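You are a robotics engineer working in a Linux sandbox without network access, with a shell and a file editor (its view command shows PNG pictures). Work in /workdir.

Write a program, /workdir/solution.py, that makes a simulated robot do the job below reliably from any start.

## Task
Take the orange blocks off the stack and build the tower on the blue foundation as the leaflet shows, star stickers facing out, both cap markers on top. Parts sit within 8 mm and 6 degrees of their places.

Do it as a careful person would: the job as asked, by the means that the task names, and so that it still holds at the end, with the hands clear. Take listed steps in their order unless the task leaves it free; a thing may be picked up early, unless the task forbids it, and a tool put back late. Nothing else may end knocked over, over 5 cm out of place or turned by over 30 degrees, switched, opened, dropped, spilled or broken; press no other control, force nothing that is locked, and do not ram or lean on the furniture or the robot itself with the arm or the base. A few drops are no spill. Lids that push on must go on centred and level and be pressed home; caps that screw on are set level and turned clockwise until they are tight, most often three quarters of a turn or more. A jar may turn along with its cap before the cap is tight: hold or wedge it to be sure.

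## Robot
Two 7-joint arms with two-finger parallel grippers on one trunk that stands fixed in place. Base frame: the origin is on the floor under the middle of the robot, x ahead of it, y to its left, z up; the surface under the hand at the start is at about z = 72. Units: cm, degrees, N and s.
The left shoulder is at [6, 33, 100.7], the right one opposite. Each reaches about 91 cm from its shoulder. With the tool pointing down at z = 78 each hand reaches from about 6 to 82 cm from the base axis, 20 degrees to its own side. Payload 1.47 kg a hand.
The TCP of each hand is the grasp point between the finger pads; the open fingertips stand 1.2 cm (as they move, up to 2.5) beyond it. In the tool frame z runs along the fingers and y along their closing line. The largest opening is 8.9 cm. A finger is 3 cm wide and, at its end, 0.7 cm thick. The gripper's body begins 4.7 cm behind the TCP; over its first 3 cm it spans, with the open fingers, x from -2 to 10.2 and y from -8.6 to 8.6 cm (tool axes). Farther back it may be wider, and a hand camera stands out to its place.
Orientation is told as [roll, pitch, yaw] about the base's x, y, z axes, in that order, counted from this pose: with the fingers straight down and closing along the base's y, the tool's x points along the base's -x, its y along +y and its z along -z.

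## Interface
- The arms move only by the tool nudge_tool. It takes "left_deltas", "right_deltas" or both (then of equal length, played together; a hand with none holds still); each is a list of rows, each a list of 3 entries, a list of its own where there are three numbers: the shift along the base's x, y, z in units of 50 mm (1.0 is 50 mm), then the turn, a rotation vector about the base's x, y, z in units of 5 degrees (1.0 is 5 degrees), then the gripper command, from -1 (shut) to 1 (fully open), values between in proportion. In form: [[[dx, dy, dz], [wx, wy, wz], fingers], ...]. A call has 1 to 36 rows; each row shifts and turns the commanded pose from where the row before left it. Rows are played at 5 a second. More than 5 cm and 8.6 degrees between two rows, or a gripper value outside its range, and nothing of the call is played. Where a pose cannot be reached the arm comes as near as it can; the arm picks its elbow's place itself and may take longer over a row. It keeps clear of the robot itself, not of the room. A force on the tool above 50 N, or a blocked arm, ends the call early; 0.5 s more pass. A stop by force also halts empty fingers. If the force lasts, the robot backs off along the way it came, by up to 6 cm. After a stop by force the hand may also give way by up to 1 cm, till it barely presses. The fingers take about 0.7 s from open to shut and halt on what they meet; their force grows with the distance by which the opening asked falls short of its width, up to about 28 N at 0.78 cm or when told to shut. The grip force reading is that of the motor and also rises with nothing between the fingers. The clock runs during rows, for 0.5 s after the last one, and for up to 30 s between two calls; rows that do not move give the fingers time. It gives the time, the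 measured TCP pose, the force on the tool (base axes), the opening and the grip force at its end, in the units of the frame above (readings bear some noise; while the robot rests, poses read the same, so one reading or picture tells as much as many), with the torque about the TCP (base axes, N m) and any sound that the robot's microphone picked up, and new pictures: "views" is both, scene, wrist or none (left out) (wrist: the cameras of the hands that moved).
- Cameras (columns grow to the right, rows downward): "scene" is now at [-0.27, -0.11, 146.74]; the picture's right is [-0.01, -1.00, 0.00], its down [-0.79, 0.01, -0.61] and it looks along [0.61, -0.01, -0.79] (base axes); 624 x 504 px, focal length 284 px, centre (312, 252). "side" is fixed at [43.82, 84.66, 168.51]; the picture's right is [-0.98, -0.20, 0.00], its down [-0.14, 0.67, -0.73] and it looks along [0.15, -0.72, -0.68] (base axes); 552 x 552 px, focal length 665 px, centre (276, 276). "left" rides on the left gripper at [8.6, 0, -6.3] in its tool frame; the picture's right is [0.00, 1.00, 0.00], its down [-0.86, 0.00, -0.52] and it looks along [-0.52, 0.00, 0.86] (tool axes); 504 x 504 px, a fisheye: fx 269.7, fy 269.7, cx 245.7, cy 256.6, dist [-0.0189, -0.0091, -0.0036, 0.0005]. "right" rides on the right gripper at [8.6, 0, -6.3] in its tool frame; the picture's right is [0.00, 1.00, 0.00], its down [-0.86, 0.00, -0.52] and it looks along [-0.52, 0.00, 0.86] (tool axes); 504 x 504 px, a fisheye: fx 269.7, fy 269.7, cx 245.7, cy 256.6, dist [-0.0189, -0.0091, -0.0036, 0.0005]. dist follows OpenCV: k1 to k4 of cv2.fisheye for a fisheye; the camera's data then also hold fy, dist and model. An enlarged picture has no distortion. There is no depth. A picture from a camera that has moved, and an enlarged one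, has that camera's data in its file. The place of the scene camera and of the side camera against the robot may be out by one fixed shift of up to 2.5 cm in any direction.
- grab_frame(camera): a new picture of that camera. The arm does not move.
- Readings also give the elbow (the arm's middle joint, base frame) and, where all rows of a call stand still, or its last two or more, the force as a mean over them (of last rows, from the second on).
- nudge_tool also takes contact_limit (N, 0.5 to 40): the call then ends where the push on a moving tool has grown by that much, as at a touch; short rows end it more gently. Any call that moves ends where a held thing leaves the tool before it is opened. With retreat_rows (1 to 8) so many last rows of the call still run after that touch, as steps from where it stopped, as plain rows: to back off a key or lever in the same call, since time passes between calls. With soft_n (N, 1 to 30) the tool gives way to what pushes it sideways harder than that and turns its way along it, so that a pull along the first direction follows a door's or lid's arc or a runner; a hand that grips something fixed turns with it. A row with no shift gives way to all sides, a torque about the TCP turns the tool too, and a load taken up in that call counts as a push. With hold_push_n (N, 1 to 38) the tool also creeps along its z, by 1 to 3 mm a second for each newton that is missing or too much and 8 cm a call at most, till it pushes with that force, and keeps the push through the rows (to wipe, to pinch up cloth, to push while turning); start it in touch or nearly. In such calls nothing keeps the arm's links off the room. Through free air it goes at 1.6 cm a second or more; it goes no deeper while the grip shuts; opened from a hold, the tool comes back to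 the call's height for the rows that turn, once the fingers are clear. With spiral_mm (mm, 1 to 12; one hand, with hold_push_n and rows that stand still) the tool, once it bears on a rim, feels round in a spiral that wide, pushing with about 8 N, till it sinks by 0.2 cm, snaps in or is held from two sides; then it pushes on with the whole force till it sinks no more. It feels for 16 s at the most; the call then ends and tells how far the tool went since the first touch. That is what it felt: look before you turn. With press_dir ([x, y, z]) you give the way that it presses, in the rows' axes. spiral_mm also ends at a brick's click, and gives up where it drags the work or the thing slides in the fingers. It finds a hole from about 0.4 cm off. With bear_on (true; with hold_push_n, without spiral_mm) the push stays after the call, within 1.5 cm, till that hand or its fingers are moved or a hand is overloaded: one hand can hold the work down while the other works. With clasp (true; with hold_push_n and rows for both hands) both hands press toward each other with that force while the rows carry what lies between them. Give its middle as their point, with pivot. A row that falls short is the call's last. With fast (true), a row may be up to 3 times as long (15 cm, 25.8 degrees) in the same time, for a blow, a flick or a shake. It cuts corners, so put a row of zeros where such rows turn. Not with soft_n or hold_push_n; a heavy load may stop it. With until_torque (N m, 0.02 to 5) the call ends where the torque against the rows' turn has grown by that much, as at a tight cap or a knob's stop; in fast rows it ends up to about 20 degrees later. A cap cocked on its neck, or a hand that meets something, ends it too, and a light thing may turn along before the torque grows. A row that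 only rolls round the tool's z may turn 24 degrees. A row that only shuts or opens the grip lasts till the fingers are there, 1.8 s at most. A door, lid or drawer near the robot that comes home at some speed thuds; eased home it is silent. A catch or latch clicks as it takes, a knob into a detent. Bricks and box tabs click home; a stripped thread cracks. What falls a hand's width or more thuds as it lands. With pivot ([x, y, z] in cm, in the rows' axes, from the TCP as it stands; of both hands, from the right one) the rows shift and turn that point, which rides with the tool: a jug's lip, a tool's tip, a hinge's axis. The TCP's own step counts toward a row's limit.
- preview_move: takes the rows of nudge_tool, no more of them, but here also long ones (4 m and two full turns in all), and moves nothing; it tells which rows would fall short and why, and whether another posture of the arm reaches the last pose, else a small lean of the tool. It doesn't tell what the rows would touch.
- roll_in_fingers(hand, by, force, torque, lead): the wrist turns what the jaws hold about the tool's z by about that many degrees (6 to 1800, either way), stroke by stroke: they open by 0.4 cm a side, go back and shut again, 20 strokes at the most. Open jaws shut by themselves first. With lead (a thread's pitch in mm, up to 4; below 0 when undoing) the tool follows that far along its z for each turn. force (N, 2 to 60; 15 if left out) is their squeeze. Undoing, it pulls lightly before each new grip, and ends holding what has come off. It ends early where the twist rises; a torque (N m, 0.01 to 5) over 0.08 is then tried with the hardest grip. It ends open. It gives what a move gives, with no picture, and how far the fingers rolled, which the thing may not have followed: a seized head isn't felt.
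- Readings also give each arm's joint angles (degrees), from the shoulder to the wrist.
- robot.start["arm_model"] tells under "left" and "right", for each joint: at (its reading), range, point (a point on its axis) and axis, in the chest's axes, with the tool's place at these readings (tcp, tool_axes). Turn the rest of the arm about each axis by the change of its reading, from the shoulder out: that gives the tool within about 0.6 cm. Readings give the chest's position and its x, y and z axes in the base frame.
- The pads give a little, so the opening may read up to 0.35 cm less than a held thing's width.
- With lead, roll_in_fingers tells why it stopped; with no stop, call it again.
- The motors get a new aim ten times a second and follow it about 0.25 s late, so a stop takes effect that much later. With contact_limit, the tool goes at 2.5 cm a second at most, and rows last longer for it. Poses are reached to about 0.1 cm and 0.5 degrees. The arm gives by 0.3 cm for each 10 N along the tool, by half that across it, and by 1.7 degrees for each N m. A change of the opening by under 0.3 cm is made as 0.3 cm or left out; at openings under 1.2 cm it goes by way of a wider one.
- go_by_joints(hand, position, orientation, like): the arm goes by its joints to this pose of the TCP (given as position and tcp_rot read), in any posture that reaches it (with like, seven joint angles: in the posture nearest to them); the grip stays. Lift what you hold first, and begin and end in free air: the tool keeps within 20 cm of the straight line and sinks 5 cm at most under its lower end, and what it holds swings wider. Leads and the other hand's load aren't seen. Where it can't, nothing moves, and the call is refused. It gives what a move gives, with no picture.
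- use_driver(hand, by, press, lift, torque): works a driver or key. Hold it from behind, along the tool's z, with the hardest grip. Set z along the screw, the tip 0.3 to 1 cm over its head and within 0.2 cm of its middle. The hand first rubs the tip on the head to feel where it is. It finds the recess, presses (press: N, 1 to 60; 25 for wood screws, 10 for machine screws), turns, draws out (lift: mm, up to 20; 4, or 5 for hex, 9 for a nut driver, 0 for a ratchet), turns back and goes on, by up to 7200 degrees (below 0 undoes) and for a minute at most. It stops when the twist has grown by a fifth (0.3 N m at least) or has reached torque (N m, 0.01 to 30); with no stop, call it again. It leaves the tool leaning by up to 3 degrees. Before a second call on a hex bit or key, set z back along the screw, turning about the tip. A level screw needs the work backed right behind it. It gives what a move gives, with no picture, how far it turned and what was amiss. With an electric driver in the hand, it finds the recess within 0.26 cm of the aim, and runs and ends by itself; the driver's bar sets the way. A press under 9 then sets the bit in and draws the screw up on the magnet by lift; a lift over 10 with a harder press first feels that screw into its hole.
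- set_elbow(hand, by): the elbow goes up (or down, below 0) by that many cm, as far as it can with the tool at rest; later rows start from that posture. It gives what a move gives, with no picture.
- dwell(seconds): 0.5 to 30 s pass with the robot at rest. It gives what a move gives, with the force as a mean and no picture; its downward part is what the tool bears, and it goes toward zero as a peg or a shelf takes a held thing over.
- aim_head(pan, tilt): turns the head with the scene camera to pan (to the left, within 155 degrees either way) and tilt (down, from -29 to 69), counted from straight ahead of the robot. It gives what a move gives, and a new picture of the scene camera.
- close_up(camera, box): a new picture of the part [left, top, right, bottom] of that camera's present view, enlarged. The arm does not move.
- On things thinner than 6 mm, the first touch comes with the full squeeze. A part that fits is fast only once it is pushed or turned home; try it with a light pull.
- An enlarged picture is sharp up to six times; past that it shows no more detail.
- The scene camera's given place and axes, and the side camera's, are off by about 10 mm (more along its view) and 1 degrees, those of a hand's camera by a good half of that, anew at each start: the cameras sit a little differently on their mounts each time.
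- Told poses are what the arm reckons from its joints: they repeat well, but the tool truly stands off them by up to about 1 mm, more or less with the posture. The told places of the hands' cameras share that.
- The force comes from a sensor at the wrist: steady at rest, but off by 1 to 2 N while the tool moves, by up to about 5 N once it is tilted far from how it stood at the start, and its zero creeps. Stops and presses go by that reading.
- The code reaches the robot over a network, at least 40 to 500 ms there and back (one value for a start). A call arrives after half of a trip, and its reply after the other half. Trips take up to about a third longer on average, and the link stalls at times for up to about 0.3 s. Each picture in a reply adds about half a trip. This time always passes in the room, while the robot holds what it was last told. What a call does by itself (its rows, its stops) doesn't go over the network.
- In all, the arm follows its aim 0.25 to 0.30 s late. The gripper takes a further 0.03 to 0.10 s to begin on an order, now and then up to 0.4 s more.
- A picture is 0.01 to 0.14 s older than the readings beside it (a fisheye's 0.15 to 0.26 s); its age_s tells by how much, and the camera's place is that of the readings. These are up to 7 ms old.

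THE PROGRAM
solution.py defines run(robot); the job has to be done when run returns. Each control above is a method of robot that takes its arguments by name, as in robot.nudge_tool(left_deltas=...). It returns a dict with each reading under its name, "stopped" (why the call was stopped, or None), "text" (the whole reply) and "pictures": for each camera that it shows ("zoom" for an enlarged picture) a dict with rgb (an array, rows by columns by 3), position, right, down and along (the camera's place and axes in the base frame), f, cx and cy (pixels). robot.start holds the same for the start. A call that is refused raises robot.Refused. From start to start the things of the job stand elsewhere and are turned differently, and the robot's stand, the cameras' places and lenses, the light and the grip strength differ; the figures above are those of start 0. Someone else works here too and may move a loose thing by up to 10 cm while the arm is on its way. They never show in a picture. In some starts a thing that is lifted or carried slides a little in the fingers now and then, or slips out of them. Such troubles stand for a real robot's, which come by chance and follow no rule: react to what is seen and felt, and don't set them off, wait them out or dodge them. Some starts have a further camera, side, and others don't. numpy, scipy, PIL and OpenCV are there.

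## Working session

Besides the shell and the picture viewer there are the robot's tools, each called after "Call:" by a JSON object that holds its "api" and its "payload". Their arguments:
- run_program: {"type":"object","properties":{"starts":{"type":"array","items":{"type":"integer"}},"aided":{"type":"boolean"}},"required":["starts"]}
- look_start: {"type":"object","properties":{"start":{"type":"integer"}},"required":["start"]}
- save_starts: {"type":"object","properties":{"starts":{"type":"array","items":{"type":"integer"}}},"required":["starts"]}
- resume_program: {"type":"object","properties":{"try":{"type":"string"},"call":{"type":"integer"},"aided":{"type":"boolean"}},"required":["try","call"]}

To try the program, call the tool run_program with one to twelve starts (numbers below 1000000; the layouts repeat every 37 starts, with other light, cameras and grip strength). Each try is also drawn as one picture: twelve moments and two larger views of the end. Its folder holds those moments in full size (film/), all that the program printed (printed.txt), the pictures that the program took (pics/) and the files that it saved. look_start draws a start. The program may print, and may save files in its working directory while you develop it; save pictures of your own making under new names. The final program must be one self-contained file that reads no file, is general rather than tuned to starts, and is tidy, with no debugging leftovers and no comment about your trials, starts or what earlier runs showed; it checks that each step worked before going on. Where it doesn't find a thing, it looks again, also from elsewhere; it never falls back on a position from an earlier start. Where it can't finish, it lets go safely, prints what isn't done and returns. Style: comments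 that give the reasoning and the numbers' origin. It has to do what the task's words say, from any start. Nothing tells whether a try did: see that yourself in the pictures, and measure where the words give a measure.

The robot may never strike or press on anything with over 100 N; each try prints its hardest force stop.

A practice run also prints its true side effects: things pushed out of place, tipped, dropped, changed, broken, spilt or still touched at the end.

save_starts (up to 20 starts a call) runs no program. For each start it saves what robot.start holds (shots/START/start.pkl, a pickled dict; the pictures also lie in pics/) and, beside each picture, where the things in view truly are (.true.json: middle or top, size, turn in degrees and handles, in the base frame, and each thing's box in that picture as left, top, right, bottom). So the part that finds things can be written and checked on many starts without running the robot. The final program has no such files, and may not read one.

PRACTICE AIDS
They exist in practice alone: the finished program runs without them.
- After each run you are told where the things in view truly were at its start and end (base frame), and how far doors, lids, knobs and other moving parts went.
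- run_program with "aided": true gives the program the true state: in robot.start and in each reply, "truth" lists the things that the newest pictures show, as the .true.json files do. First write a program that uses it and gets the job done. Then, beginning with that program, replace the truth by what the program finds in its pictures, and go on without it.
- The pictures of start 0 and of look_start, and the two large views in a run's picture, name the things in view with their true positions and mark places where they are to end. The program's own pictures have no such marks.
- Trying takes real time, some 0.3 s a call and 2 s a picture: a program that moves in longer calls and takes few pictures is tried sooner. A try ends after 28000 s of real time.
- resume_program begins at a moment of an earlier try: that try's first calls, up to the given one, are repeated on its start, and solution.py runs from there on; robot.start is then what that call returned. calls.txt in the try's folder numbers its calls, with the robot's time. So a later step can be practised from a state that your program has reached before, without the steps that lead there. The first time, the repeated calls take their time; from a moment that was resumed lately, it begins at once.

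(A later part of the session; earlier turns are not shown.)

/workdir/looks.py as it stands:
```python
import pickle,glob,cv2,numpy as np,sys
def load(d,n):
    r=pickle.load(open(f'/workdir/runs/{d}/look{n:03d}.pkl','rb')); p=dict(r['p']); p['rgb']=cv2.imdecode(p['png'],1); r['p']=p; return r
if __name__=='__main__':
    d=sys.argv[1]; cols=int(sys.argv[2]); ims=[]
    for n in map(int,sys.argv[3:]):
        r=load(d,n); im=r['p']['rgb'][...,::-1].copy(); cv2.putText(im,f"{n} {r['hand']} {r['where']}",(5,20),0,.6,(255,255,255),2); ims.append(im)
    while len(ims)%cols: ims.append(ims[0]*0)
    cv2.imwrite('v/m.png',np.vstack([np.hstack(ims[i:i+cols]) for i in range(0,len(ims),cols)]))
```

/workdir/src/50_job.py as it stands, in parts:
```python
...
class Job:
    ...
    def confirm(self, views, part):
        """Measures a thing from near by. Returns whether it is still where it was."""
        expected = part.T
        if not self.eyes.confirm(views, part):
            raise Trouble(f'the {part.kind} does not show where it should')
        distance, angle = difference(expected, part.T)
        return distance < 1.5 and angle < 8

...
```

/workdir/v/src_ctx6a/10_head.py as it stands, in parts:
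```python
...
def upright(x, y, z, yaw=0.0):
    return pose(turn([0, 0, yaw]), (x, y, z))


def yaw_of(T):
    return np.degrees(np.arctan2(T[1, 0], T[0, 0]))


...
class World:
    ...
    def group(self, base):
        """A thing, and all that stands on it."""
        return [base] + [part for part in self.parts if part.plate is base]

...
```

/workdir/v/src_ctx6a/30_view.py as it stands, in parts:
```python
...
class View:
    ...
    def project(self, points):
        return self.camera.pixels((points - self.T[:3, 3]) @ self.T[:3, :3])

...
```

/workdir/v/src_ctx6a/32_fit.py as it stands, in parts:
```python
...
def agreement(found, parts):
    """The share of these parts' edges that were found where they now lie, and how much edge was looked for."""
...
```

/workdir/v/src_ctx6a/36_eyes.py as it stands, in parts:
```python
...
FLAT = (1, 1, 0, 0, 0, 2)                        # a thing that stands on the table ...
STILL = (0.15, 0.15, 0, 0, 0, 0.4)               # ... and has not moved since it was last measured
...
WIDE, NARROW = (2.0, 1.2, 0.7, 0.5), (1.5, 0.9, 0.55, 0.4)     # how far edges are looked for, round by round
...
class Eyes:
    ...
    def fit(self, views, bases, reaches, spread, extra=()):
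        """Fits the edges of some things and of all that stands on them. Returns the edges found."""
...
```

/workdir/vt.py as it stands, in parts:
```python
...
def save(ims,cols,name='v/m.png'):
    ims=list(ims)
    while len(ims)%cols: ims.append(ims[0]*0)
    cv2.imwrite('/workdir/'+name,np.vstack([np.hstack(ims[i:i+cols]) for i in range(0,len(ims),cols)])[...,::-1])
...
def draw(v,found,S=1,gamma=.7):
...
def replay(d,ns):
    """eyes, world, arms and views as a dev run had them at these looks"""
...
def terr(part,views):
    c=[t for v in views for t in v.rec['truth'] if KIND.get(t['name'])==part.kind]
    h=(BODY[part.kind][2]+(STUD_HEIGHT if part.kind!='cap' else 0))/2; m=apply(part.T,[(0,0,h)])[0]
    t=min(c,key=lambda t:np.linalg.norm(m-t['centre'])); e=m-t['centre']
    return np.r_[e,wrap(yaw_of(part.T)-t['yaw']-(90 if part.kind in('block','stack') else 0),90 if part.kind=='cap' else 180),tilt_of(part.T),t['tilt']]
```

```bash
cd /workdir; cut -c1-150 runs/017_start91/out.txt | head -120
```

```text
   [10] review, missing [] 12.3s
       foundation [56.3 -5.5 72. ] err -0.01 0.03 -0.05 yaw -0.0 tilt 0/0 on None 
t=39 call 22 next: left block [55.2 40.7 85.2] lean 0 w 5.3 tip 0 -> step 2, block 4 2.6s
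   [12] confirm block ok err 0.08 -0.13 0.05 yaw 0.2 tilt 0/0 0.73/61 grp 0.82 1.7s
   [14] confirm foundation ok err -0.68 -0.30 -0.05 yaw -0.5 tilt 0/0 BIG 0.75/121 grp 0.75 0.8s
   [14] grip ok err -0.01 0.00 0.16 yaw 0.2 tilt 0/0 0.78/106 grp 0.78 gap 5.28 0.4s
      touch 3.52 above goal; stopped in row 8 (left hand): the force on the tool changed 
   [16] confirm foundation ok err -0.68 -0.30 -0.05 yaw -0.3 tilt 0/0 BIG 0.81/123 grp 0.81 1.0s
   [16] grip ok err -0.03 0.07 0.11 yaw 0.2 tilt 0/0 0.80/106 grp 0.80 gap 5.28 0.4s
      touch 3.5 above goal; stopped in row 7 (left hand): the force on the tool changed 
   [18] confirm foundation ok err -0.66 -0.32 -0.05 yaw -0.2 tilt 0/0 BIG 0.78/122 grp 0.78 0.9s
   [18] grip ok err -0.04 0.04 0.10 yaw -0.3 tilt 0/0 0.83/108 grp 0.83 gap 5.28 0.4s
      touch 3.37 above goal; stopped in row 8 (left hand): the force on the tool changed 
   [20] confirm foundation ok err -0.67 -0.30 -0.05 yaw -0.1 tilt 0/0 BIG 0.79/123 grp 0.79 0.9s
   [20] grip ok err 0.01 -0.04 0.10 yaw -0.4 tilt 0/0 0.81/106 grp 0.81 gap 5.28 0.4s
      touch 1.61 above goal; stopped in row 13 (left hand): the force on the tool changed
   [22] confirm block ok err -0.07 -0.11 0.05 yaw -0.2 tilt 0/0 0.72/145 grp 0.76 1.1s
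t=124 call 54 next: left block [56.5 50.9 85.2] lean 0 w 5.3 tip 0 -> step 2, block 3 0.5s
   [24] confirm block ok err 0.19 -0.05 0.05 yaw 0.3 tilt 0/0 0.81/77 grp 0.86 1.4s
   [26] confirm foundation ok err -0.71 -0.28 -0.05 yaw -0.1 tilt 0/0 BIG 0.69/133 grp 0.73 1.1s
   [26] grip ok err 0.04 -0.09 0.11 yaw -0.0 tilt 0/1 0.78/102 grp 0.78 gap 5.08 0.5s
      touch 0.93 above goal; stopped in row 17 (left hand): the force on the tool changed
   [28] confirm block ok err 0.02 -0.08 0.05 yaw 0.1 tilt 0/0 0.75/119 grp 0.75 1.2s
t=166 call 72 next: left block [75.5 38.  85.2] lean 0 w 5.3 tip 0 -> step 2, block 2 0.5s
   [30] confirm block ok err 0.09 -0.14 0.05 yaw 0.3 tilt 0/0 0.83/52 grp 0.79 1.4s
   [32] confirm foundation ok err -0.18 -0.05 -0.05 yaw -0.2 tilt 0/0 0.71/110 grp 0.75 1.1s
   [32] grip ok err -0.01 -0.10 0.01 yaw -0.1 tilt 0/0 0.81/97 grp 0.81 gap 5.12 0.5s
      touch 0.74 above goal; stopped in row 15 (left hand): the force on the tool changed
   [34] confirm block ok err -0.00 -0.15 0.05 yaw -0.1 tilt 0/0 0.76/123 grp 0.74 1.3s
t=201 call 89 next: left block [76.9 48.1 85.2] lean 30 w 5.3 tip 0 -> step 2, block 1 0.4s
   [36] confirm block ok err 0.04 -0.18 0.05 yaw -0.4 tilt 0/0 0.90/90 grp 0.71 1.4s
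   [38] confirm foundation ok err -0.11 -0.03 -0.05 yaw -0.2 tilt 0/0 0.45/62 grp 0.66 1.3s
   [38] grip ok err -0.14 -0.13 0.08 yaw -0.0 tilt 0/0 0.90/90 grp 0.90 gap 5.28 0.5s
      touch 0.81 above goal; stopped in row 16 (left hand): the force on the tool changed
   [40] confirm block ok err 0.01 -0.09 0.05 yaw -0.0 tilt 0/0 0.82/105 grp 0.70 1.4s
t=239 call 106 next: left block [55.1 40.4 75. ] lean 20 w 5.3 tip 0 -> step 3, block 1 2.6s
   [42] confirm block ok err 0.08 -0.30 0.05 yaw -0.3 tilt 0/0 0.71/50 grp 0.72 1.5s
   [44] confirm foundation ok err -0.35 -0.18 -0.05 yaw -0.3 tilt 0/0 0.48/102 grp 0.56 1.0s
   [44] grip ok err 0.15 -0.05 -0.11 yaw 0.0 tilt 0/0 0.91/51 grp 0.91 gap 5.28 0.5s
      touch 0.66 above goal; stopped in row 13 (left hand): the force on the tool changed
   [46] confirm block ok err 0.02 0.17 0.05 yaw -0.3 tilt 0/0 0.79/87 grp 0.65 1.3s
t=280 call 123 next: left block [75.5 37.6 75. ] lean 0 w 5.3 tip 0 -> step 3, block 2 0.6s
   [48] confirm block ok err 0.04 -0.29 0.05 yaw 0.0 tilt 0/0 0.91/43 grp 0.74 1.4s
   [50] confirm foundation FAILED err -0.36 -0.26 -0.05 yaw -0.2 tilt 0/0 0.43/105 grp 0.59 1.2s
Looking again, as the foundation does not show where it should.
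   [52] confirm stack ok err 0.04 -0.35 -0.05 yaw -0.1 tilt 0/0 0.69/82 grp 0.72 1.3s
   [52] grip ok err 0.17 -0.22 -0.03 yaw 0.4 tilt 0/1 0.85/38 grp 0.85 gap 5.12 0.7s
      touch 0.78 above goal; stopped in row 14 (left hand): the force on the tool changed
   [54] confirm block ok err 0.01 -0.15 0.05 yaw -0.1 tilt 0/0 0.95/43 grp 0.75 1.4s
   [64] review, missing [] 20.1s
       foundation [55.9 -5.6 72. ] err -0.43 -0.12 -0.05 yaw -0.0 tilt 0/0 on None 
t=372 call 168 next: left block [75.5 37.5 75. ] lean 0 w 5.3 tip 0 -> step 3, block 2 0.4s
   [66] confirm block ok err 0.04 -0.20 0.05 yaw 0.2 tilt 0/0 0.85/48 grp 0.76 1.5s
   [68] confirm foundation ok err -0.43 -0.15 -0.05 yaw -0.1 tilt 0/0 0.40/102 grp 0.60 1.2s
   [68] grip ok err -0.07 -0.05 -0.88 yaw 0.1 tilt 0/0 BIG 0.63/39 grp 0.63 gap 5.28 0.5s
Looking again, as the block has no free path.
      touch 26.52 above goal; stopped in row 7 (left hand): the force on the tool changed 
   [78] review, missing [] 19.5s
       foundation [55.8 -5.5 72. ] err -0.54 -0.04 -0.05 yaw 0.1 tilt 0/0 BIG on None 
t=481 call 208 next: left block [56.5 50.9 75. ] lean 0 w 5.3 tip 0 -> step 4, block 2 1.1s
   [80] confirm block ok err 0.17 -0.12 0.05 yaw -0.1 tilt 0/0 0.82/111 grp 0.72 1.1s
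   [82] confirm foundation ok err -0.54 -0.03 -0.05 yaw 0.2 tilt 0/0 BIG 0.44/103 grp 0.69 1.0s
   [82] grip ok err -0.06 -0.07 0.01 yaw 0.1 tilt 0/0 0.94/58 grp 0.94 gap 5.12 0.5s
      touch 0.78 above goal; stopped in row 16 (left hand): the force on the tool changed
   [84] confirm block ok err 0.03 -0.07 0.05 yaw 0.1 tilt 0/0 0.92/77 grp 0.71 1.0s
t=539 call 225 next: left block [77.  48.2 75. ] lean 0 w 5.3 tip 0 -> step 4, block 1 0.3s
   [86] confirm block ok err 0.00 -0.11 0.05 yaw -0.1 tilt 0/0 0.93/131 grp 0.82 1.1s
   [88] confirm foundation ok err -0.50 -0.06 -0.05 yaw 0.2 tilt 0/0 BIG 0.50/103 grp 0.71 1.2s
   [88] grip ok err 0.17 -0.10 -0.02 yaw 0.2 tilt 0/0 0.94/43 grp 0.94 gap 5.28 0.6s
      touch 0.77 above goal; stopped in row 18 (left hand): the force on the tool changed
   [90] confirm block ok err 0.05 -0.06 0.05 yaw 0.2 tilt 0/0 0.92/54 grp 0.74 1.3s
t=576 call 241 next: left block* [74.1 27.8 75. ] lean 20 w 5.3 tip 0 -> step 5, back starred block 0.9s
   [92] confirm block ok err 0.01 0.03 0.05 yaw -0.3 tilt 0/0 0.91/80 grp 0.81 1.2s
   [94] confirm foundation FAILED err -0.63 -0.01 -0.05 yaw 0.2 tilt 0/0 BIG 0.21/102 grp 0.50 1.4s
Looking again, as the foundation does not show where it should.
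   [96] confirm stack ok err 0.02 -0.24 -0.05 yaw -0.0 tilt 0/0 0.73/145 grp 0.76 1.0s
   [96] grip ok err 0.19 0.09 -0.06 yaw -0.3 tilt 0/0 0.82/72 grp 0.82 gap 5.24 0.5s
      touch 0.71 above goal; stopped in row 16 (left hand): the force on the tool changed
   [98] confirm block ok err 0.14 -0.01 0.05 yaw -0.4 tilt 0/0 0.88/79 grp 0.81 1.2s
   [108] review, missing [] 21.6s
       foundation [55.8 -5.6 72. ] err -0.55 -0.08 -0.05 yaw 0.1 tilt 0/0 BIG on None 
t=663 call 284 next: left block* [74.  27.6 75. ] lean 30 w 5.3 tip 0 -> step 5, back starred block 0.7s
   [110] confirm block ok err 0.11 -0.01 0.05 yaw -0.2 tilt 0/0 0.92/80 grp 0.83 1.1s
   [112] confirm foundation FAILED err -0.63 -0.09 -0.05 yaw 0.2 tilt 0/0 BIG 0.32/103 grp 0.53 1.0s
Looking again, as the foundation does not show where it should.
   [114] confirm stack ok err 0.04 -0.10 -0.05 yaw -0.1 tilt 0/0 0.75/128 grp 0.80 1.0s
   [114] grip ok err 0.10 0.15 -0.10 yaw -0.0 tilt 0/1 0.83/76 grp 0.83 gap 5.16 0.6s
      touch 0.69 above goal; stopped in row 16 (left hand): the force on the tool changed
   [116] confirm block ok err 0.08 0.02 0.05 yaw -0.4 tilt 0/0 0.90/77 grp 0.78 1.0s
   [126] review, missing [] 20.9s
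       foundation [55.7 -5.5 72. ] err -0.62 0.03 -0.05 yaw 0.3 tilt 0/0 BIG on None 
t=771 call 327 next: left block* [73.9 27.4 75. ] lean 40 w 5.3 tip 0 -> step 5, back starred block 0.6s
   [128] confirm block ok err 0.11 0.02 0.05 yaw -0.5 tilt 0/0 0.91/79 grp 0.82 1.2s
Looking again, as a block slipped out of the left hand.
   [138] review, missing [] 20.4s
       foundation [55.7 -5.6 72. ] err -0.55 -0.06 -0.05 yaw 0.2 tilt 0/0 BIG on None 
t=850 call 360 next: left block* [73.9 27.6 75. ] lean 12 w 5.3 tip 0 -> step 5, back starred block 0.7s
   [140] confirm block ok err 0.08 0.02 0.05 yaw -0.2 tilt 0/0 0.89/80 grp 0.82 1.1s
   [142] confirm foundation ok err -0.59 -0.06 -0.05 yaw 0.2 tilt 0/0 BIG 0.29/103 grp 0.59 1.0s
   [142] grip ok err -0.07 0.01 0.05 yaw 0.0 tilt 0/0 0.90/47 grp 0.90 gap 5.16 0.5s
      touch 0.66 above goal; stopped in row 13 (left hand): the force on the tool changed
   [144] confirm block ok err 0.01 0.01 0.05 yaw -0.6 tilt 0/0 0.75/59 grp 0.62 1.1s
t=906 call 377 next: left block* [53.7 30.4 75. ] lean 0 w 5.3 tip 0 -> step 5, front starred block 0.3s
   [146] confirm block ok err 0.10 -0.16 0.05 yaw 0.1 tilt 0/0 0.91/118 grp 0.88 1.1s
   [148] confirm foundation ok err -0.77 0.04 -0.05 yaw 0.9 tilt 0/0 BIG 0.36/62 grp 0.74 1.2s
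   [148] grip ok err 0.03 -0.02 0.07 yaw 0.4 tilt 0/0 0.74/41 grp 0.74 gap 5.28 0.5s
      touch 0.82 above goal; stopped in row 16 (left hand): the force on the tool changed
   [150] confirm block ok err 0.05 -0.15 0.05 yaw -0.4 tilt 0/0 0.83/40 grp 0.77 1.1s
t=948 call 395 next: right cap [ 64.  -43.2  72. ] lean 20 w 0.8 tip 0 -> step 6, back cap 0.6s
   [152] confirm cap ok err -0.04 -0.10 0.00 yaw 0.8 tilt 0/0 0.72/52 grp 0.72 1.1s
   [154] confirm foundation ok err -0.55 -0.15 -0.05 yaw 0.4 tilt 0/0 BIG 0.62/75 grp 0.80 1.0s
   [154] grip ok err -0.06 0.07 0.13 yaw -0.4 tilt 0/0 0.71/62 grp 0.71 gap 0.8 0.5s
      touch 0.9 above goal; stopped in row 13 (right hand): the force on the tool change
   [156] confirm cap ok err 0.00 -0.17 0.10 yaw 0.8 tilt 0/0 0.79/87 grp 0.75 1.4s
t=986 call 413 next: right cap [ 46.5 -45.1  72. ] lean 0 w 0.8 tip 0 -> step 6, front cap 0.1s
   [158] confirm cap ok err -0.09 0.05 0.00 yaw -0.1 tilt 0/0 0.63/81 grp 0.63 1.0s
   [160] confirm foundation ok err -0.58 -0.08 -0.05 yaw 0.3 tilt 0/0 BIG 0.85/48 grp 0.88 0.9s
   [160] grip ok err -0.03 -0.01 0.20 yaw -0.4 tilt 0/0 0.80/74 grp 0.80 gap 0.8 0.5s
      touch 0.91 above goal; stopped in row 13 (right hand): the force on the tool change
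   [162] confirm cap ok err -0.05 -0.02 0.10 yaw 0.4 tilt 0/0 0.83/112 grp 0.85 1.4s
```

```bash
cd /workdir && cut -c1-150 runs/017_start92/out.txt | head -90
```

```text
   [10] review, missing [] 12.6s
       foundation [ 72.9 -10.3  72. ] err -0.11 -0.03 -0.05 yaw -0.3 tilt 0/0 on None 
t=43 call 22 next: right block [49.4 32.2 85.2] lean 30 w 5.3 tip 0 -> step 2, block 4 2.6s
   [12] confirm block ok err 0.19 -0.08 0.05 yaw 0.4 tilt 0/0 0.79/40 grp 0.84 1.6s
   [14] confirm foundation ok err 0.01 -0.16 -0.05 yaw -0.3 tilt 0/0 0.86/200 grp 0.86 1.0s
   [14] grip ok err 0.07 -0.12 0.09 yaw -0.1 tilt 0/0 0.99/106 grp 0.99 gap 5.24 0.5s
      touch 0.88 above goal; stopped in row 13 (right hand): the force on the tool change
   [16] confirm block ok err 0.04 -0.09 0.05 yaw -0.1 tilt 0/0 0.94/120 grp 0.89 1.2s
t=104 call 38 next: left block [70.  33.8 85.2] lean 50 w 5.3 tip 0 -> step 2, block 3 0.5s
   [18] confirm block ok err -0.25 -0.12 0.05 yaw 0.4 tilt 0/0 0.93/56 grp 0.89 1.1s
   [20] confirm foundation ok err -0.28 -0.30 -0.05 yaw -0.2 tilt 0/0 0.93/78 grp 0.88 1.0s
   [20] grip ok err -0.10 -0.13 -0.20 yaw -0.3 tilt 0/0 0.94/84 grp 0.94 gap 5.24 0.5s
      touch 0.66 above goal; stopped in row 16 (left hand): the force on the tool changed
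   [22] confirm block ok err -0.30 -0.15 0.05 yaw -0.4 tilt 0/0 0.97/98 grp 0.89 1.0s
t=143 call 56 next: left block [69.1 44.  85.2] lean 30 w 5.3 tip 0 -> step 2, block 2 0.4s
   [24] confirm block ok err -0.16 -0.19 0.05 yaw 0.3 tilt 0/0 0.96/72 grp 0.92 1.1s
   [26] confirm foundation ok err -0.26 -0.46 -0.05 yaw -0.3 tilt 0/0 BIG 0.77/81 grp 0.78 1.1s
   [26] grip ok err -0.16 -0.25 0.09 yaw -0.1 tilt 0/0 0.96/108 grp 0.96 gap 5.28 0.5s
      touch 0.87 above goal; stopped in row 16 (left hand): the force on the tool changed
   [28] confirm block ok err -0.11 -0.09 0.05 yaw -0.3 tilt 0/0 0.98/98 grp 0.90 1.3s
t=178 call 73 next: left block [48.6 42.4 85.2] lean 0 w 5.3 tip 0 -> step 2, block 1 0.4s
   [30] confirm block ok err 0.04 -0.12 0.05 yaw 0.2 tilt 0/0 0.88/98 grp 0.88 1.3s
   [32] confirm foundation ok err -0.20 -0.41 -0.05 yaw -0.3 tilt 0/0 0.81/65 grp 0.88 1.0s
   [32] grip ok err -0.06 -0.16 0.03 yaw -0.3 tilt 0/0 0.74/85 grp 0.74 gap 5.28 0.5s
      touch 0.89 above goal; stopped in row 16 (left hand): the force on the tool changed
   [34] confirm block ok err 0.01 -0.11 0.05 yaw -0.3 tilt 0/0 0.93/88 grp 0.90 1.1s
t=213 call 90 next: left block [69.9 33.7 75. ] lean 40 w 5.3 tip 0 -> step 3, block 1 1.7s
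   [36] confirm block ok err 0.04 -0.41 0.05 yaw 0.5 tilt 0/0 0.89/46 grp 0.87 1.2s
   [38] confirm foundation ok err -0.26 -0.58 -0.05 yaw -0.3 tilt 0/0 BIG 0.83/62 grp 0.88 1.2s
   [38] grip ok err -0.24 -0.27 -0.02 yaw -0.2 tilt 0/0 0.93/62 grp 0.93 gap 5.28 0.5s
      touch 0.83 above goal; stopped in row 13 (left hand): the force on the tool changed
   [40] confirm block ok err -0.18 -0.39 0.05 yaw -0.3 tilt 0/0 0.95/79 grp 0.87 1.4s
t=253 call 107 next: right block [49.7 31.9 75. ] lean 30 w 5.3 tip 0 -> step 3, block 2 0.5s
   [42] confirm block ok err 0.21 -0.17 0.05 yaw 0.4 tilt 0/0 0.90/67 grp 0.74 1.5s
   [44] confirm foundation ok err -0.18 -0.70 -0.05 yaw -0.3 tilt 0/0 BIG 0.44/103 grp 0.70 1.2s
   [44] grip ok err -0.11 -0.12 0.04 yaw -0.3 tilt 0/0 0.91/63 grp 0.91 gap 5.24 0.6s
      touch 0.87 above goal; stopped in row 16 (right hand): the force on the tool change
   [46] confirm block ok err 0.02 -0.19 0.05 yaw -0.4 tilt 0/0 0.79/76 grp 0.83 1.2s
t=300 call 126 next: left block [69.3 43.9 75. ] lean 50 w 5.3 tip 0 -> step 4, block 2 0.9s
   [48] confirm block ok err 0.14 -0.45 0.05 yaw 0.5 tilt 0/0 0.95/72 grp 0.89 1.3s
   [50] confirm foundation ok err -0.33 -0.71 -0.05 yaw -0.3 tilt 0/0 BIG 0.77/61 grp 0.85 0.9s
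   [50] grip ok err -0.36 -0.19 0.12 yaw 0.6 tilt 0/0 0.89/32 grp 0.89 gap 5.28 0.5s
      touch 0.87 above goal; stopped in row 15 (left hand): the force on the tool changed
   [52] confirm block ok err -0.34 -0.37 0.05 yaw 0.5 tilt 0/0 BIG 0.80/48 grp 0.81 1.0s
t=347 call 145 next: left block [49.  42.1 75. ] lean 12 w 5.3 tip 0 -> step 4, block 1 0.3s
   [54] confirm block ok err 0.12 -0.28 0.05 yaw 0.3 tilt 0/0 0.89/133 grp 0.84 1.4s
   [56] confirm foundation ok err -0.25 -0.70 -0.05 yaw -0.2 tilt 0/0 BIG 0.75/64 grp 0.86 1.3s
   [56] grip ok err -0.24 -0.30 0.04 yaw -0.2 tilt 1/1 0.88/36 grp 0.88 gap 5.17 0.6s
      touch 0.74 above goal; stopped in row 17 (left hand): the force on the tool changed
   [58] confirm block ok err -0.17 -0.32 0.05 yaw -0.2 tilt 0/0 0.86/45 grp 0.88 1.4s
t=385 call 162 next: left block* [50.3 21.9 75. ] lean 50 w 5.3 tip 0 -> step 5, back starred block 1.9s
   [60] confirm block ok err -0.15 -0.03 0.05 yaw 0.1 tilt 0/0 0.88/92 grp 0.92 1.5s
   [62] confirm foundation ok err -0.24 -0.56 -0.05 yaw 0.1 tilt 0/0 BIG 0.83/62 grp 0.85 1.2s
   [62] grip ok err -0.35 -0.25 0.03 yaw -0.3 tilt 0/0 0.81/46 grp 0.81 gap 5.28 0.5s
      touch 0.76 above goal; stopped in row 13 (left hand): the force on the tool changed
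   [64] confirm block ok err -0.42 -0.45 0.05 yaw 0.1 tilt 0/0 BIG 0.87/51 grp 0.83 1.5s
t=426 call 179 next: left block* [70.6 23.5 75. ] lean 40 w 5.3 tip 0 -> step 5, front starred block 0.3s
   [66] confirm block ok err 0.03 -0.33 0.05 yaw 0.4 tilt 0/0 0.83/96 grp 0.89 1.3s
   [68] confirm foundation ok err -0.28 -0.72 -0.05 yaw -0.1 tilt 0/0 BIG 0.73/62 grp 0.83 1.0s
   [68] grip ok err -0.22 -0.18 0.17 yaw 0.0 tilt 0/0 0.91/45 grp 0.91 gap 5.28 0.5s
      touch 0.83 above goal; stopped in row 16 (left hand): the force on the tool changed
   [70] confirm block ok err -0.14 -0.32 0.05 yaw -0.1 tilt 0/0 0.85/55 grp 0.83 1.2s
t=467 call 197 next: right cap [ 57.2 -44.7  72. ] lean 40 w 0.8 tip 0 -> step 6, back cap 3.2s
   [72] confirm cap ok err 0.02 -0.00 0.00 yaw -0.3 tilt 0/0 0.85/90 grp 0.85 0.9s
   [74] confirm foundation ok err -0.13 -0.54 -0.05 yaw 0.1 tilt 0/0 BIG 0.63/62 grp 0.82 1.2s
   [74] grip ok err -0.03 -0.02 0.27 yaw -0.1 tilt 0/0 0.86/51 grp 0.86 gap 0.79 0.5s
      touch 0.93 above goal; stopped in row 13 (right hand): the force on the tool change
   [76] confirm cap ok err 0.02 -0.14 0.10 yaw -0.0 tilt 0/0 0.87/87 grp 0.84 1.4s
t=514 call 215 next: right cap [ 36.7 -50.   72. ] lean 20 w 0.8 tip 0 -> step 6, front cap 0.1s
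   [78] confirm cap ok err -0.00 -0.20 0.00 yaw 0.8 tilt 0/0 0.89/104 grp 0.89 0.6s
   [80] confirm foundation ok err -0.07 -0.48 -0.05 yaw -0.1 tilt 0/0 0.65/62 grp 0.80 1.0s
   [80] grip ok err 0.10 0.02 0.25 yaw 0.0 tilt 0/0 0.71/65 grp 0.71 gap 0.79 0.6s
      touch 0.92 above goal; stopped in row 13 (right hand): the force on the tool change
   [82] confirm cap ok err 0.06 -0.09 0.10 yaw -0.2 tilt 0/0 0.79/84 grp 0.81 1.0s
next: nothing 0.0s
   [92] review, missing [] 9.0s
       foundation [ 72.8 -10.6  72. ] err -0.15 -0.27 -0.05 yaw -0.2 tilt 0/0 on None 
next: nothing 0.0s
The tower stands as the leaflet shows.
done t 608 real 1109 looks 92
verdict [0.27, 0.27, 0.27, 0.19, 0.41, 0.52, 0.43, 0.5, 0.41, 0.5, 0.61, 0.48]
```

```bash
cd /workdir && cat vt.py && cat t21.py
```

```text
"""offline vision test helpers"""
import os,glob,pickle,sys,time,types
for f in sorted(glob.glob('/workdir/src/*.py')):
    if f.split('/')[-1]<'50': exec(compile(open(f).read(),f,'exec'))
from looks import load
KIND={'practice block':'block','starred practice block':'block','cap marker':'cap','foundation plate':'foundation','stack plate':'stack','leaflet':'leaflet'}
def true_pose(t,like=None):
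    k=KIND[t['name']]; yaw=t['yaw']+(90 if k in('block','stack','leaflet') else 0)
    if like is not None: yaw=yaw_of(like)+wrap(yaw-yaw_of(like),90 if k=='cap' else 180)
    return upright(t['centre'][0],t['centre'][1],t['centre'][2]-t['size'][2]/2,yaw)
START=pickle.load(open('/workdir/shots/0/start.pkl','rb'))
REACH={h:Reach(START,h) for h in HANDS}
def fake_arms(r):
    A={}
    for h in HANDS:
        d=r.get('arms',{}).get(h) or (dict(T=r['T'],gap=r['gap'],angles=None,held=None,load=None) if h==r['hand'] else dict(T=upright(0,0,300),gap=8.9,angles=None,held=None,load=None))
        if d['angles'] is None: d['angles']=np.array([0,-60,0,170,0,0,0.])
        A[h]=types.SimpleNamespace(hand=h,reach=REACH[h],**d)
    return A[r['hand']],A[HANDS[r['hand']=='left']]
def view_of(r,cams):
    h=r['hand']
    if h not in cams: cams[h]=Camera(r['p'])
    v=View(r['p'],cams[h],*fake_arms(r)); v.rec=r; v.hand=h; return v
PAL=np.array([(128,128,128),(255,160,0),(0,80,255),(160,0,255),(255,0,0),(0,0,0),(255,255,150),(0,90,0)],np.uint8)
def save(ims,cols,name='v/m.png'):
    ims=list(ims)
    while len(ims)%cols: ims.append(ims[0]*0)
    cv2.imwrite('/workdir/'+name,np.vstack([np.hstack(ims[i:i+cols]) for i in range(0,len(ims),cols)])[...,::-1])
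def true_world(recs):
    w=World(); seen={}
    for r in recs:
        for t in r['truth']: seen[(t['name'],tuple(t['centre']))]=t
    for t in seen.values():
        k=KIND[t['name']]; q=Part(k,true_pose(t,np.eye(4)),t['name'].startswith('star')); w.parts.append(q)
        if k in('foundation','stack'): setattr(w,k,q)
        if k in('foundation','stack'): q.T[2,3]=72
        q.true=q.T.copy()
    return w
def draw(v,found,S=1,gamma=.7):
    im=cv2.resize(np.uint8(255*(v.rgb/255)**gamma),None,fx=S,fy=S,interpolation=cv2.INTER_CUBIC)
    for view,part,m in found:
        if view is v:
            miss=misses(v,part,m)[0]/m['pixel_size']
            for k,e in zip(m,miss):
                c=(255,0,255) if k['trust']==0 else (255,0,0) if abs(e)>1.5 else (0,255,255) if k['alike'] else (0,255,0)
                cv2.circle(im,tuple(np.int32(((k['pixel']+.5)*S-.5)*16)),12*S//1,c,-1,cv2.LINE_AA,4)
    return im
def err(A,B):
    E=inverse(B)@A; return np.r_[E[:3,3],turn_vector(E[:3,:3])]
np.set_printoptions(precision=2,suppress=True,linewidth=170)
def rec_world(r):
    """the world as the aided run knew it at this look, corrected by the look's truth; the held part at its true place"""
    w=World()
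    for k,T,s in r['parts']:
        q=Part(k,T.copy(),s); w.parts.append(q)
        if k in('foundation','stack'): setattr(w,k,q)
    for h,a in r.get('arms',{}).items():
        if a['load'] is not None: w.parts[a['load']].T=a['T']@a['held']; w.held=w.parts[a['load']]
    for q in w.parts:
        c=[t for t in r['truth'] if KIND[t['name']]==q.kind and t['tilt']<2 and np.linalg.norm(true_pose(t)[:3,3]-q.T[:3,3])<2.5]
        if c: q.T=true_pose(c[0],q.T)
        if q.kind in('foundation','stack'): q.T[2,3]=72
        q.true=q.T.copy(); q.known=bool(c)
    return w
def cams_for(d):
    M=pickle.load(open('/workdir/v/'+os.environ.get('MOUNTS','mounts')+'.pkl','rb'))[d]; cams={}
    for n in (1,6):
        r=load(d,n); cams[r['hand']]=Camera(r['p']); cams[r['hand']].mount=M[r['hand']]
    return cams

class FakeEyes(Eyes):
    def __init__(s,w=None,cams=None):
        Eyes.__init__(s,None,w or World(),{}); s.cameras=cams if cams is not None else {}
def overlay(v,parts):
    im=np.uint8(255*(v.rgb/255)**.8).copy()
    for p in parts:
        if p.kind=='leaflet': continue
        for q in outline(v,p,parts)[1]: cv2.circle(im,tuple(np.int32(q*16)),14,(0,255,255) if not(p.kind in GRIPS and p.astray()) else (0,255,0),-1,cv2.LINE_AA,4)
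    return im

def replay(d,ns):
    """eyes, world, arms and views as a dev run had them at these looks"""
    recs=[load(d,n) for n in ns]; r=recs[0]; w=World()
    for k,T,s in r['parts']:
        q=Part(k,T.copy(),s); w.parts.append(q)
        if k in('foundation','stack'): setattr(w,k,q)
    for q,p,h in zip(w.parts,r['plates'],r['handled']): q.plate=None if p is None else w.parts[p]; q.handled=h
    E=FakeEyes(w); E.calibrated=True
    for q in recs:
        if q['hand'] not in E.cameras: E.cameras[q['hand']]=Camera(q['p']); E.cameras[q['hand']].mount=q['mounts'][q['hand']]
    views=[view_of(q,E.cameras) for q in recs]
    E.arms={a.hand:a for a in fake_arms(r)}
    for a in E.arms.values(): a.load=None if a.load is None else w.parts[a.load]
    if len(views)==2: views[1].slack*=5
    return E,w,views
def terr(part,views):
    c=[t for v in views for t in v.rec['truth'] if KIND.get(t['name'])==part.kind]
    h=(BODY[part.kind][2]+(STUD_HEIGHT if part.kind!='cap' else 0))/2; m=apply(part.T,[(0,0,h)])[0]
    t=min(c,key=lambda t:np.linalg.norm(m-t['centre'])); e=m-t['centre']
    return np.r_[e,wrap(yaw_of(part.T)-t['yaw']-(90 if part.kind in('block','stack') else 0),90 if part.kind=='cap' else 180),tilt_of(part.T),t['tilt']]
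from vt import *
d=sys.argv[1]; n=int(sys.argv[2])
E,w,views=replay(d,(n,n+1)); p=w.foundation
print('before',terr(p,views)); b=[overlay(v,[q for q in w.parts]) for v in views]
print(E.confirm(views,w.foundation),E.merits,terr(p,views))
for v in views: print([np.round(agreement([f for f in E.last if f[0] is v],[q]),2).tolist() for q in w.group(p)])
f=lambda im:cv2.resize(im,(756,756),interpolation=cv2.INTER_AREA)
save([f(b[0]),f(b[1])],2)
```

```bash
cd /workdir && cat > t30.py <<'E'
from vt import *
ims=[]
for a in sys.argv[1:]:
    d,n=a.split(':'); n=int(n)
    E,w,views=replay('runs/'+d if not d.startswith('runs') and False else d,(n,n+1)); p=w.foundation; views[1].slack=0.06*8
    print('before',terr(p,views))
    print(E.confirm(views,w.foundation),terr(p,views),E.debug)
    ims.append(cv2.resize(draw(views[0],E.last,2),(900,900),interpolation=cv2.INTER_AREA))
save(ims,2)
E
cat looks.py | head -20; python3 t30.py 017_start91:13 017_start92:43
```

```text
import pickle,glob,cv2,numpy as np,sys
def load(d,n):
    r=pickle.load(open(f'/workdir/runs/{d}/look{n:03d}.pkl','rb')); p=dict(r['p']); p['rgb']=cv2.imdecode(p['png'],1); r['p']=p; return r
if __name__=='__main__':
    d=sys.argv[1]; cols=int(sys.argv[2]); ims=[]
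    for n in map(int,sys.argv[3:]):
        r=load(d,n); im=r['p']['rgb'][...,::-1].copy(); cv2.putText(im,f"{n} {r['hand']} {r['where']}",(5,20),0,.6,(255,255,255),2); ims.append(im)
    while len(ims)%cols: ims.append(ims[0]*0)
    cv2.imwrite('v/m.png',np.vstack([np.hstack(ims[i:i+cols]) for i in range(0,len(ims),cols)]))
before [-0.01  0.03 -0.05 -0.03  0.    0.  ]
True [-0.03 -0.03 -0.05 -0.05  0.    0.  ] 0.0668975369072793
before [-0.27 -0.73 -0.05 -0.38  0.    0.  ]
True [-0.18 -0.7  -0.05 -0.33  0.    0.  ] 0.030435538635506996
```

View /workdir/v/m.png

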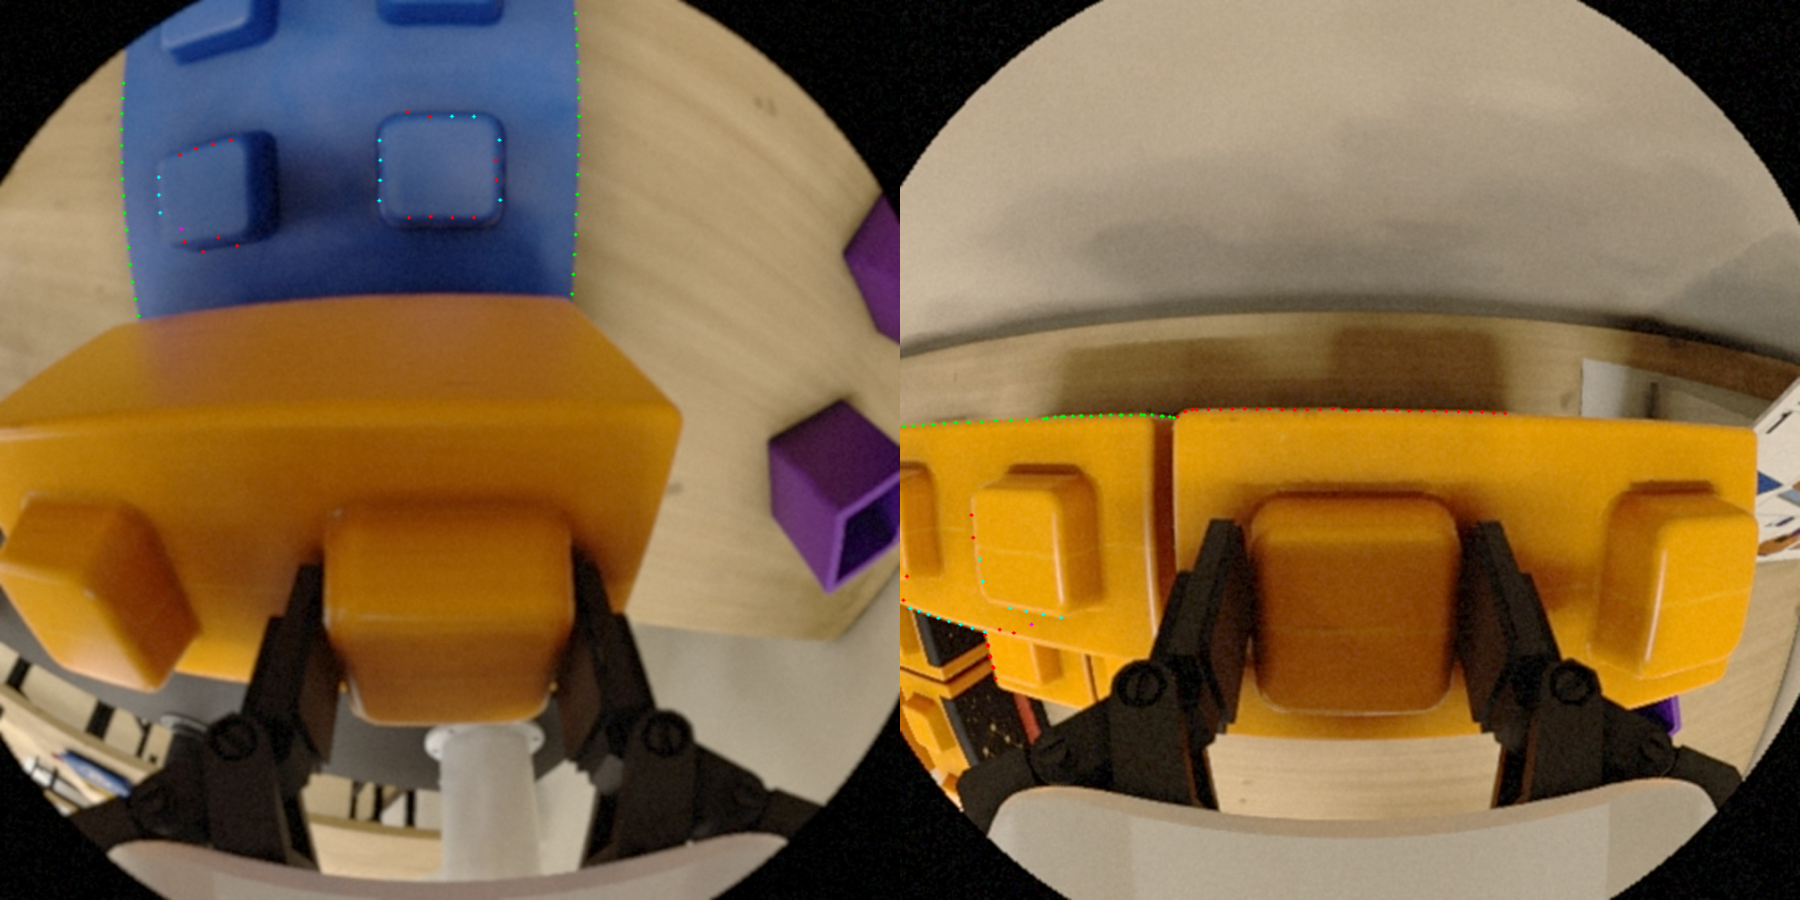

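```bash
cd /workdir && cat > t31.py <<'E'
from vt import *
for a in sys.argv[1:]:
    d,n=a.split(':'); n=int(n)
    for mode in('asis','flat','true'):
        E,w,views=replay(d,range(n,n+10)); p=w.foundation
        if mode=='true': e=terr(p,views); p.T=upright(*(p.T[:2,3]-e[:2]),72,yaw_of(p.T)-e[3])
        b=terr(p,views)[[0,1,3]]
        found=E.fit(views,[p],NARROW,STILL if mode!='flat' else FLAT)
        print(a,mode,b,'->',terr(p,views)[[0,1,3]],np.round(agreement(found,[p]),2),'parts',np.mean([terr(q,views)[:2] for q in w.group(p)[1:]],0))
ims=[draw(v,[f for f in found if f[1] is p],2) for v in views]
def crop(v,im):
    c=np.int32(v.project(p.T[None,:3,3])[0]*2); c=np.clip(c,250,1008-250); return im[c[1]-250:c[1]+250,c[0]-250:c[0]+250]
save([crop(v,im) for v,im in zip(views,ims)][1:9],4)
E
python3 t31.py 017_start92:83 017_start91:55
```

```text
017_start92:83 asis [-0.04 -0.47 -0.11] -> [-0.16 -0.41 -0.15] [  0.57 533.  ] parts [-0.05 -0.12]
017_start92:83 flat [-0.04 -0.47 -0.11] -> [-0.17 -0.39 -0.15] [  0.58 533.  ] parts [-0.05 -0.11]
017_start92:83 true [0. 0. 0.] -> [-0.14  0.02 -0.06] [  0.63 534.  ] parts [-0.05 -0.14]
017_start91:55 asis [-0.36 -0.26 -0.18] -> [-0.38 -0.13 -0.11] [  0.48 472.  ] parts [ 0.06 -0.07]
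017_start91:55 flat [-0.36 -0.26 -0.18] -> [-0.38 -0.11 -0.09] [  0.48 473.  ] parts [ 0.06 -0.07]
017_start91:55 true [0. 0. 0.] -> [0.04 0.08 0.01] [  0.43 482.  ] parts [ 0.07 -0.07]
```

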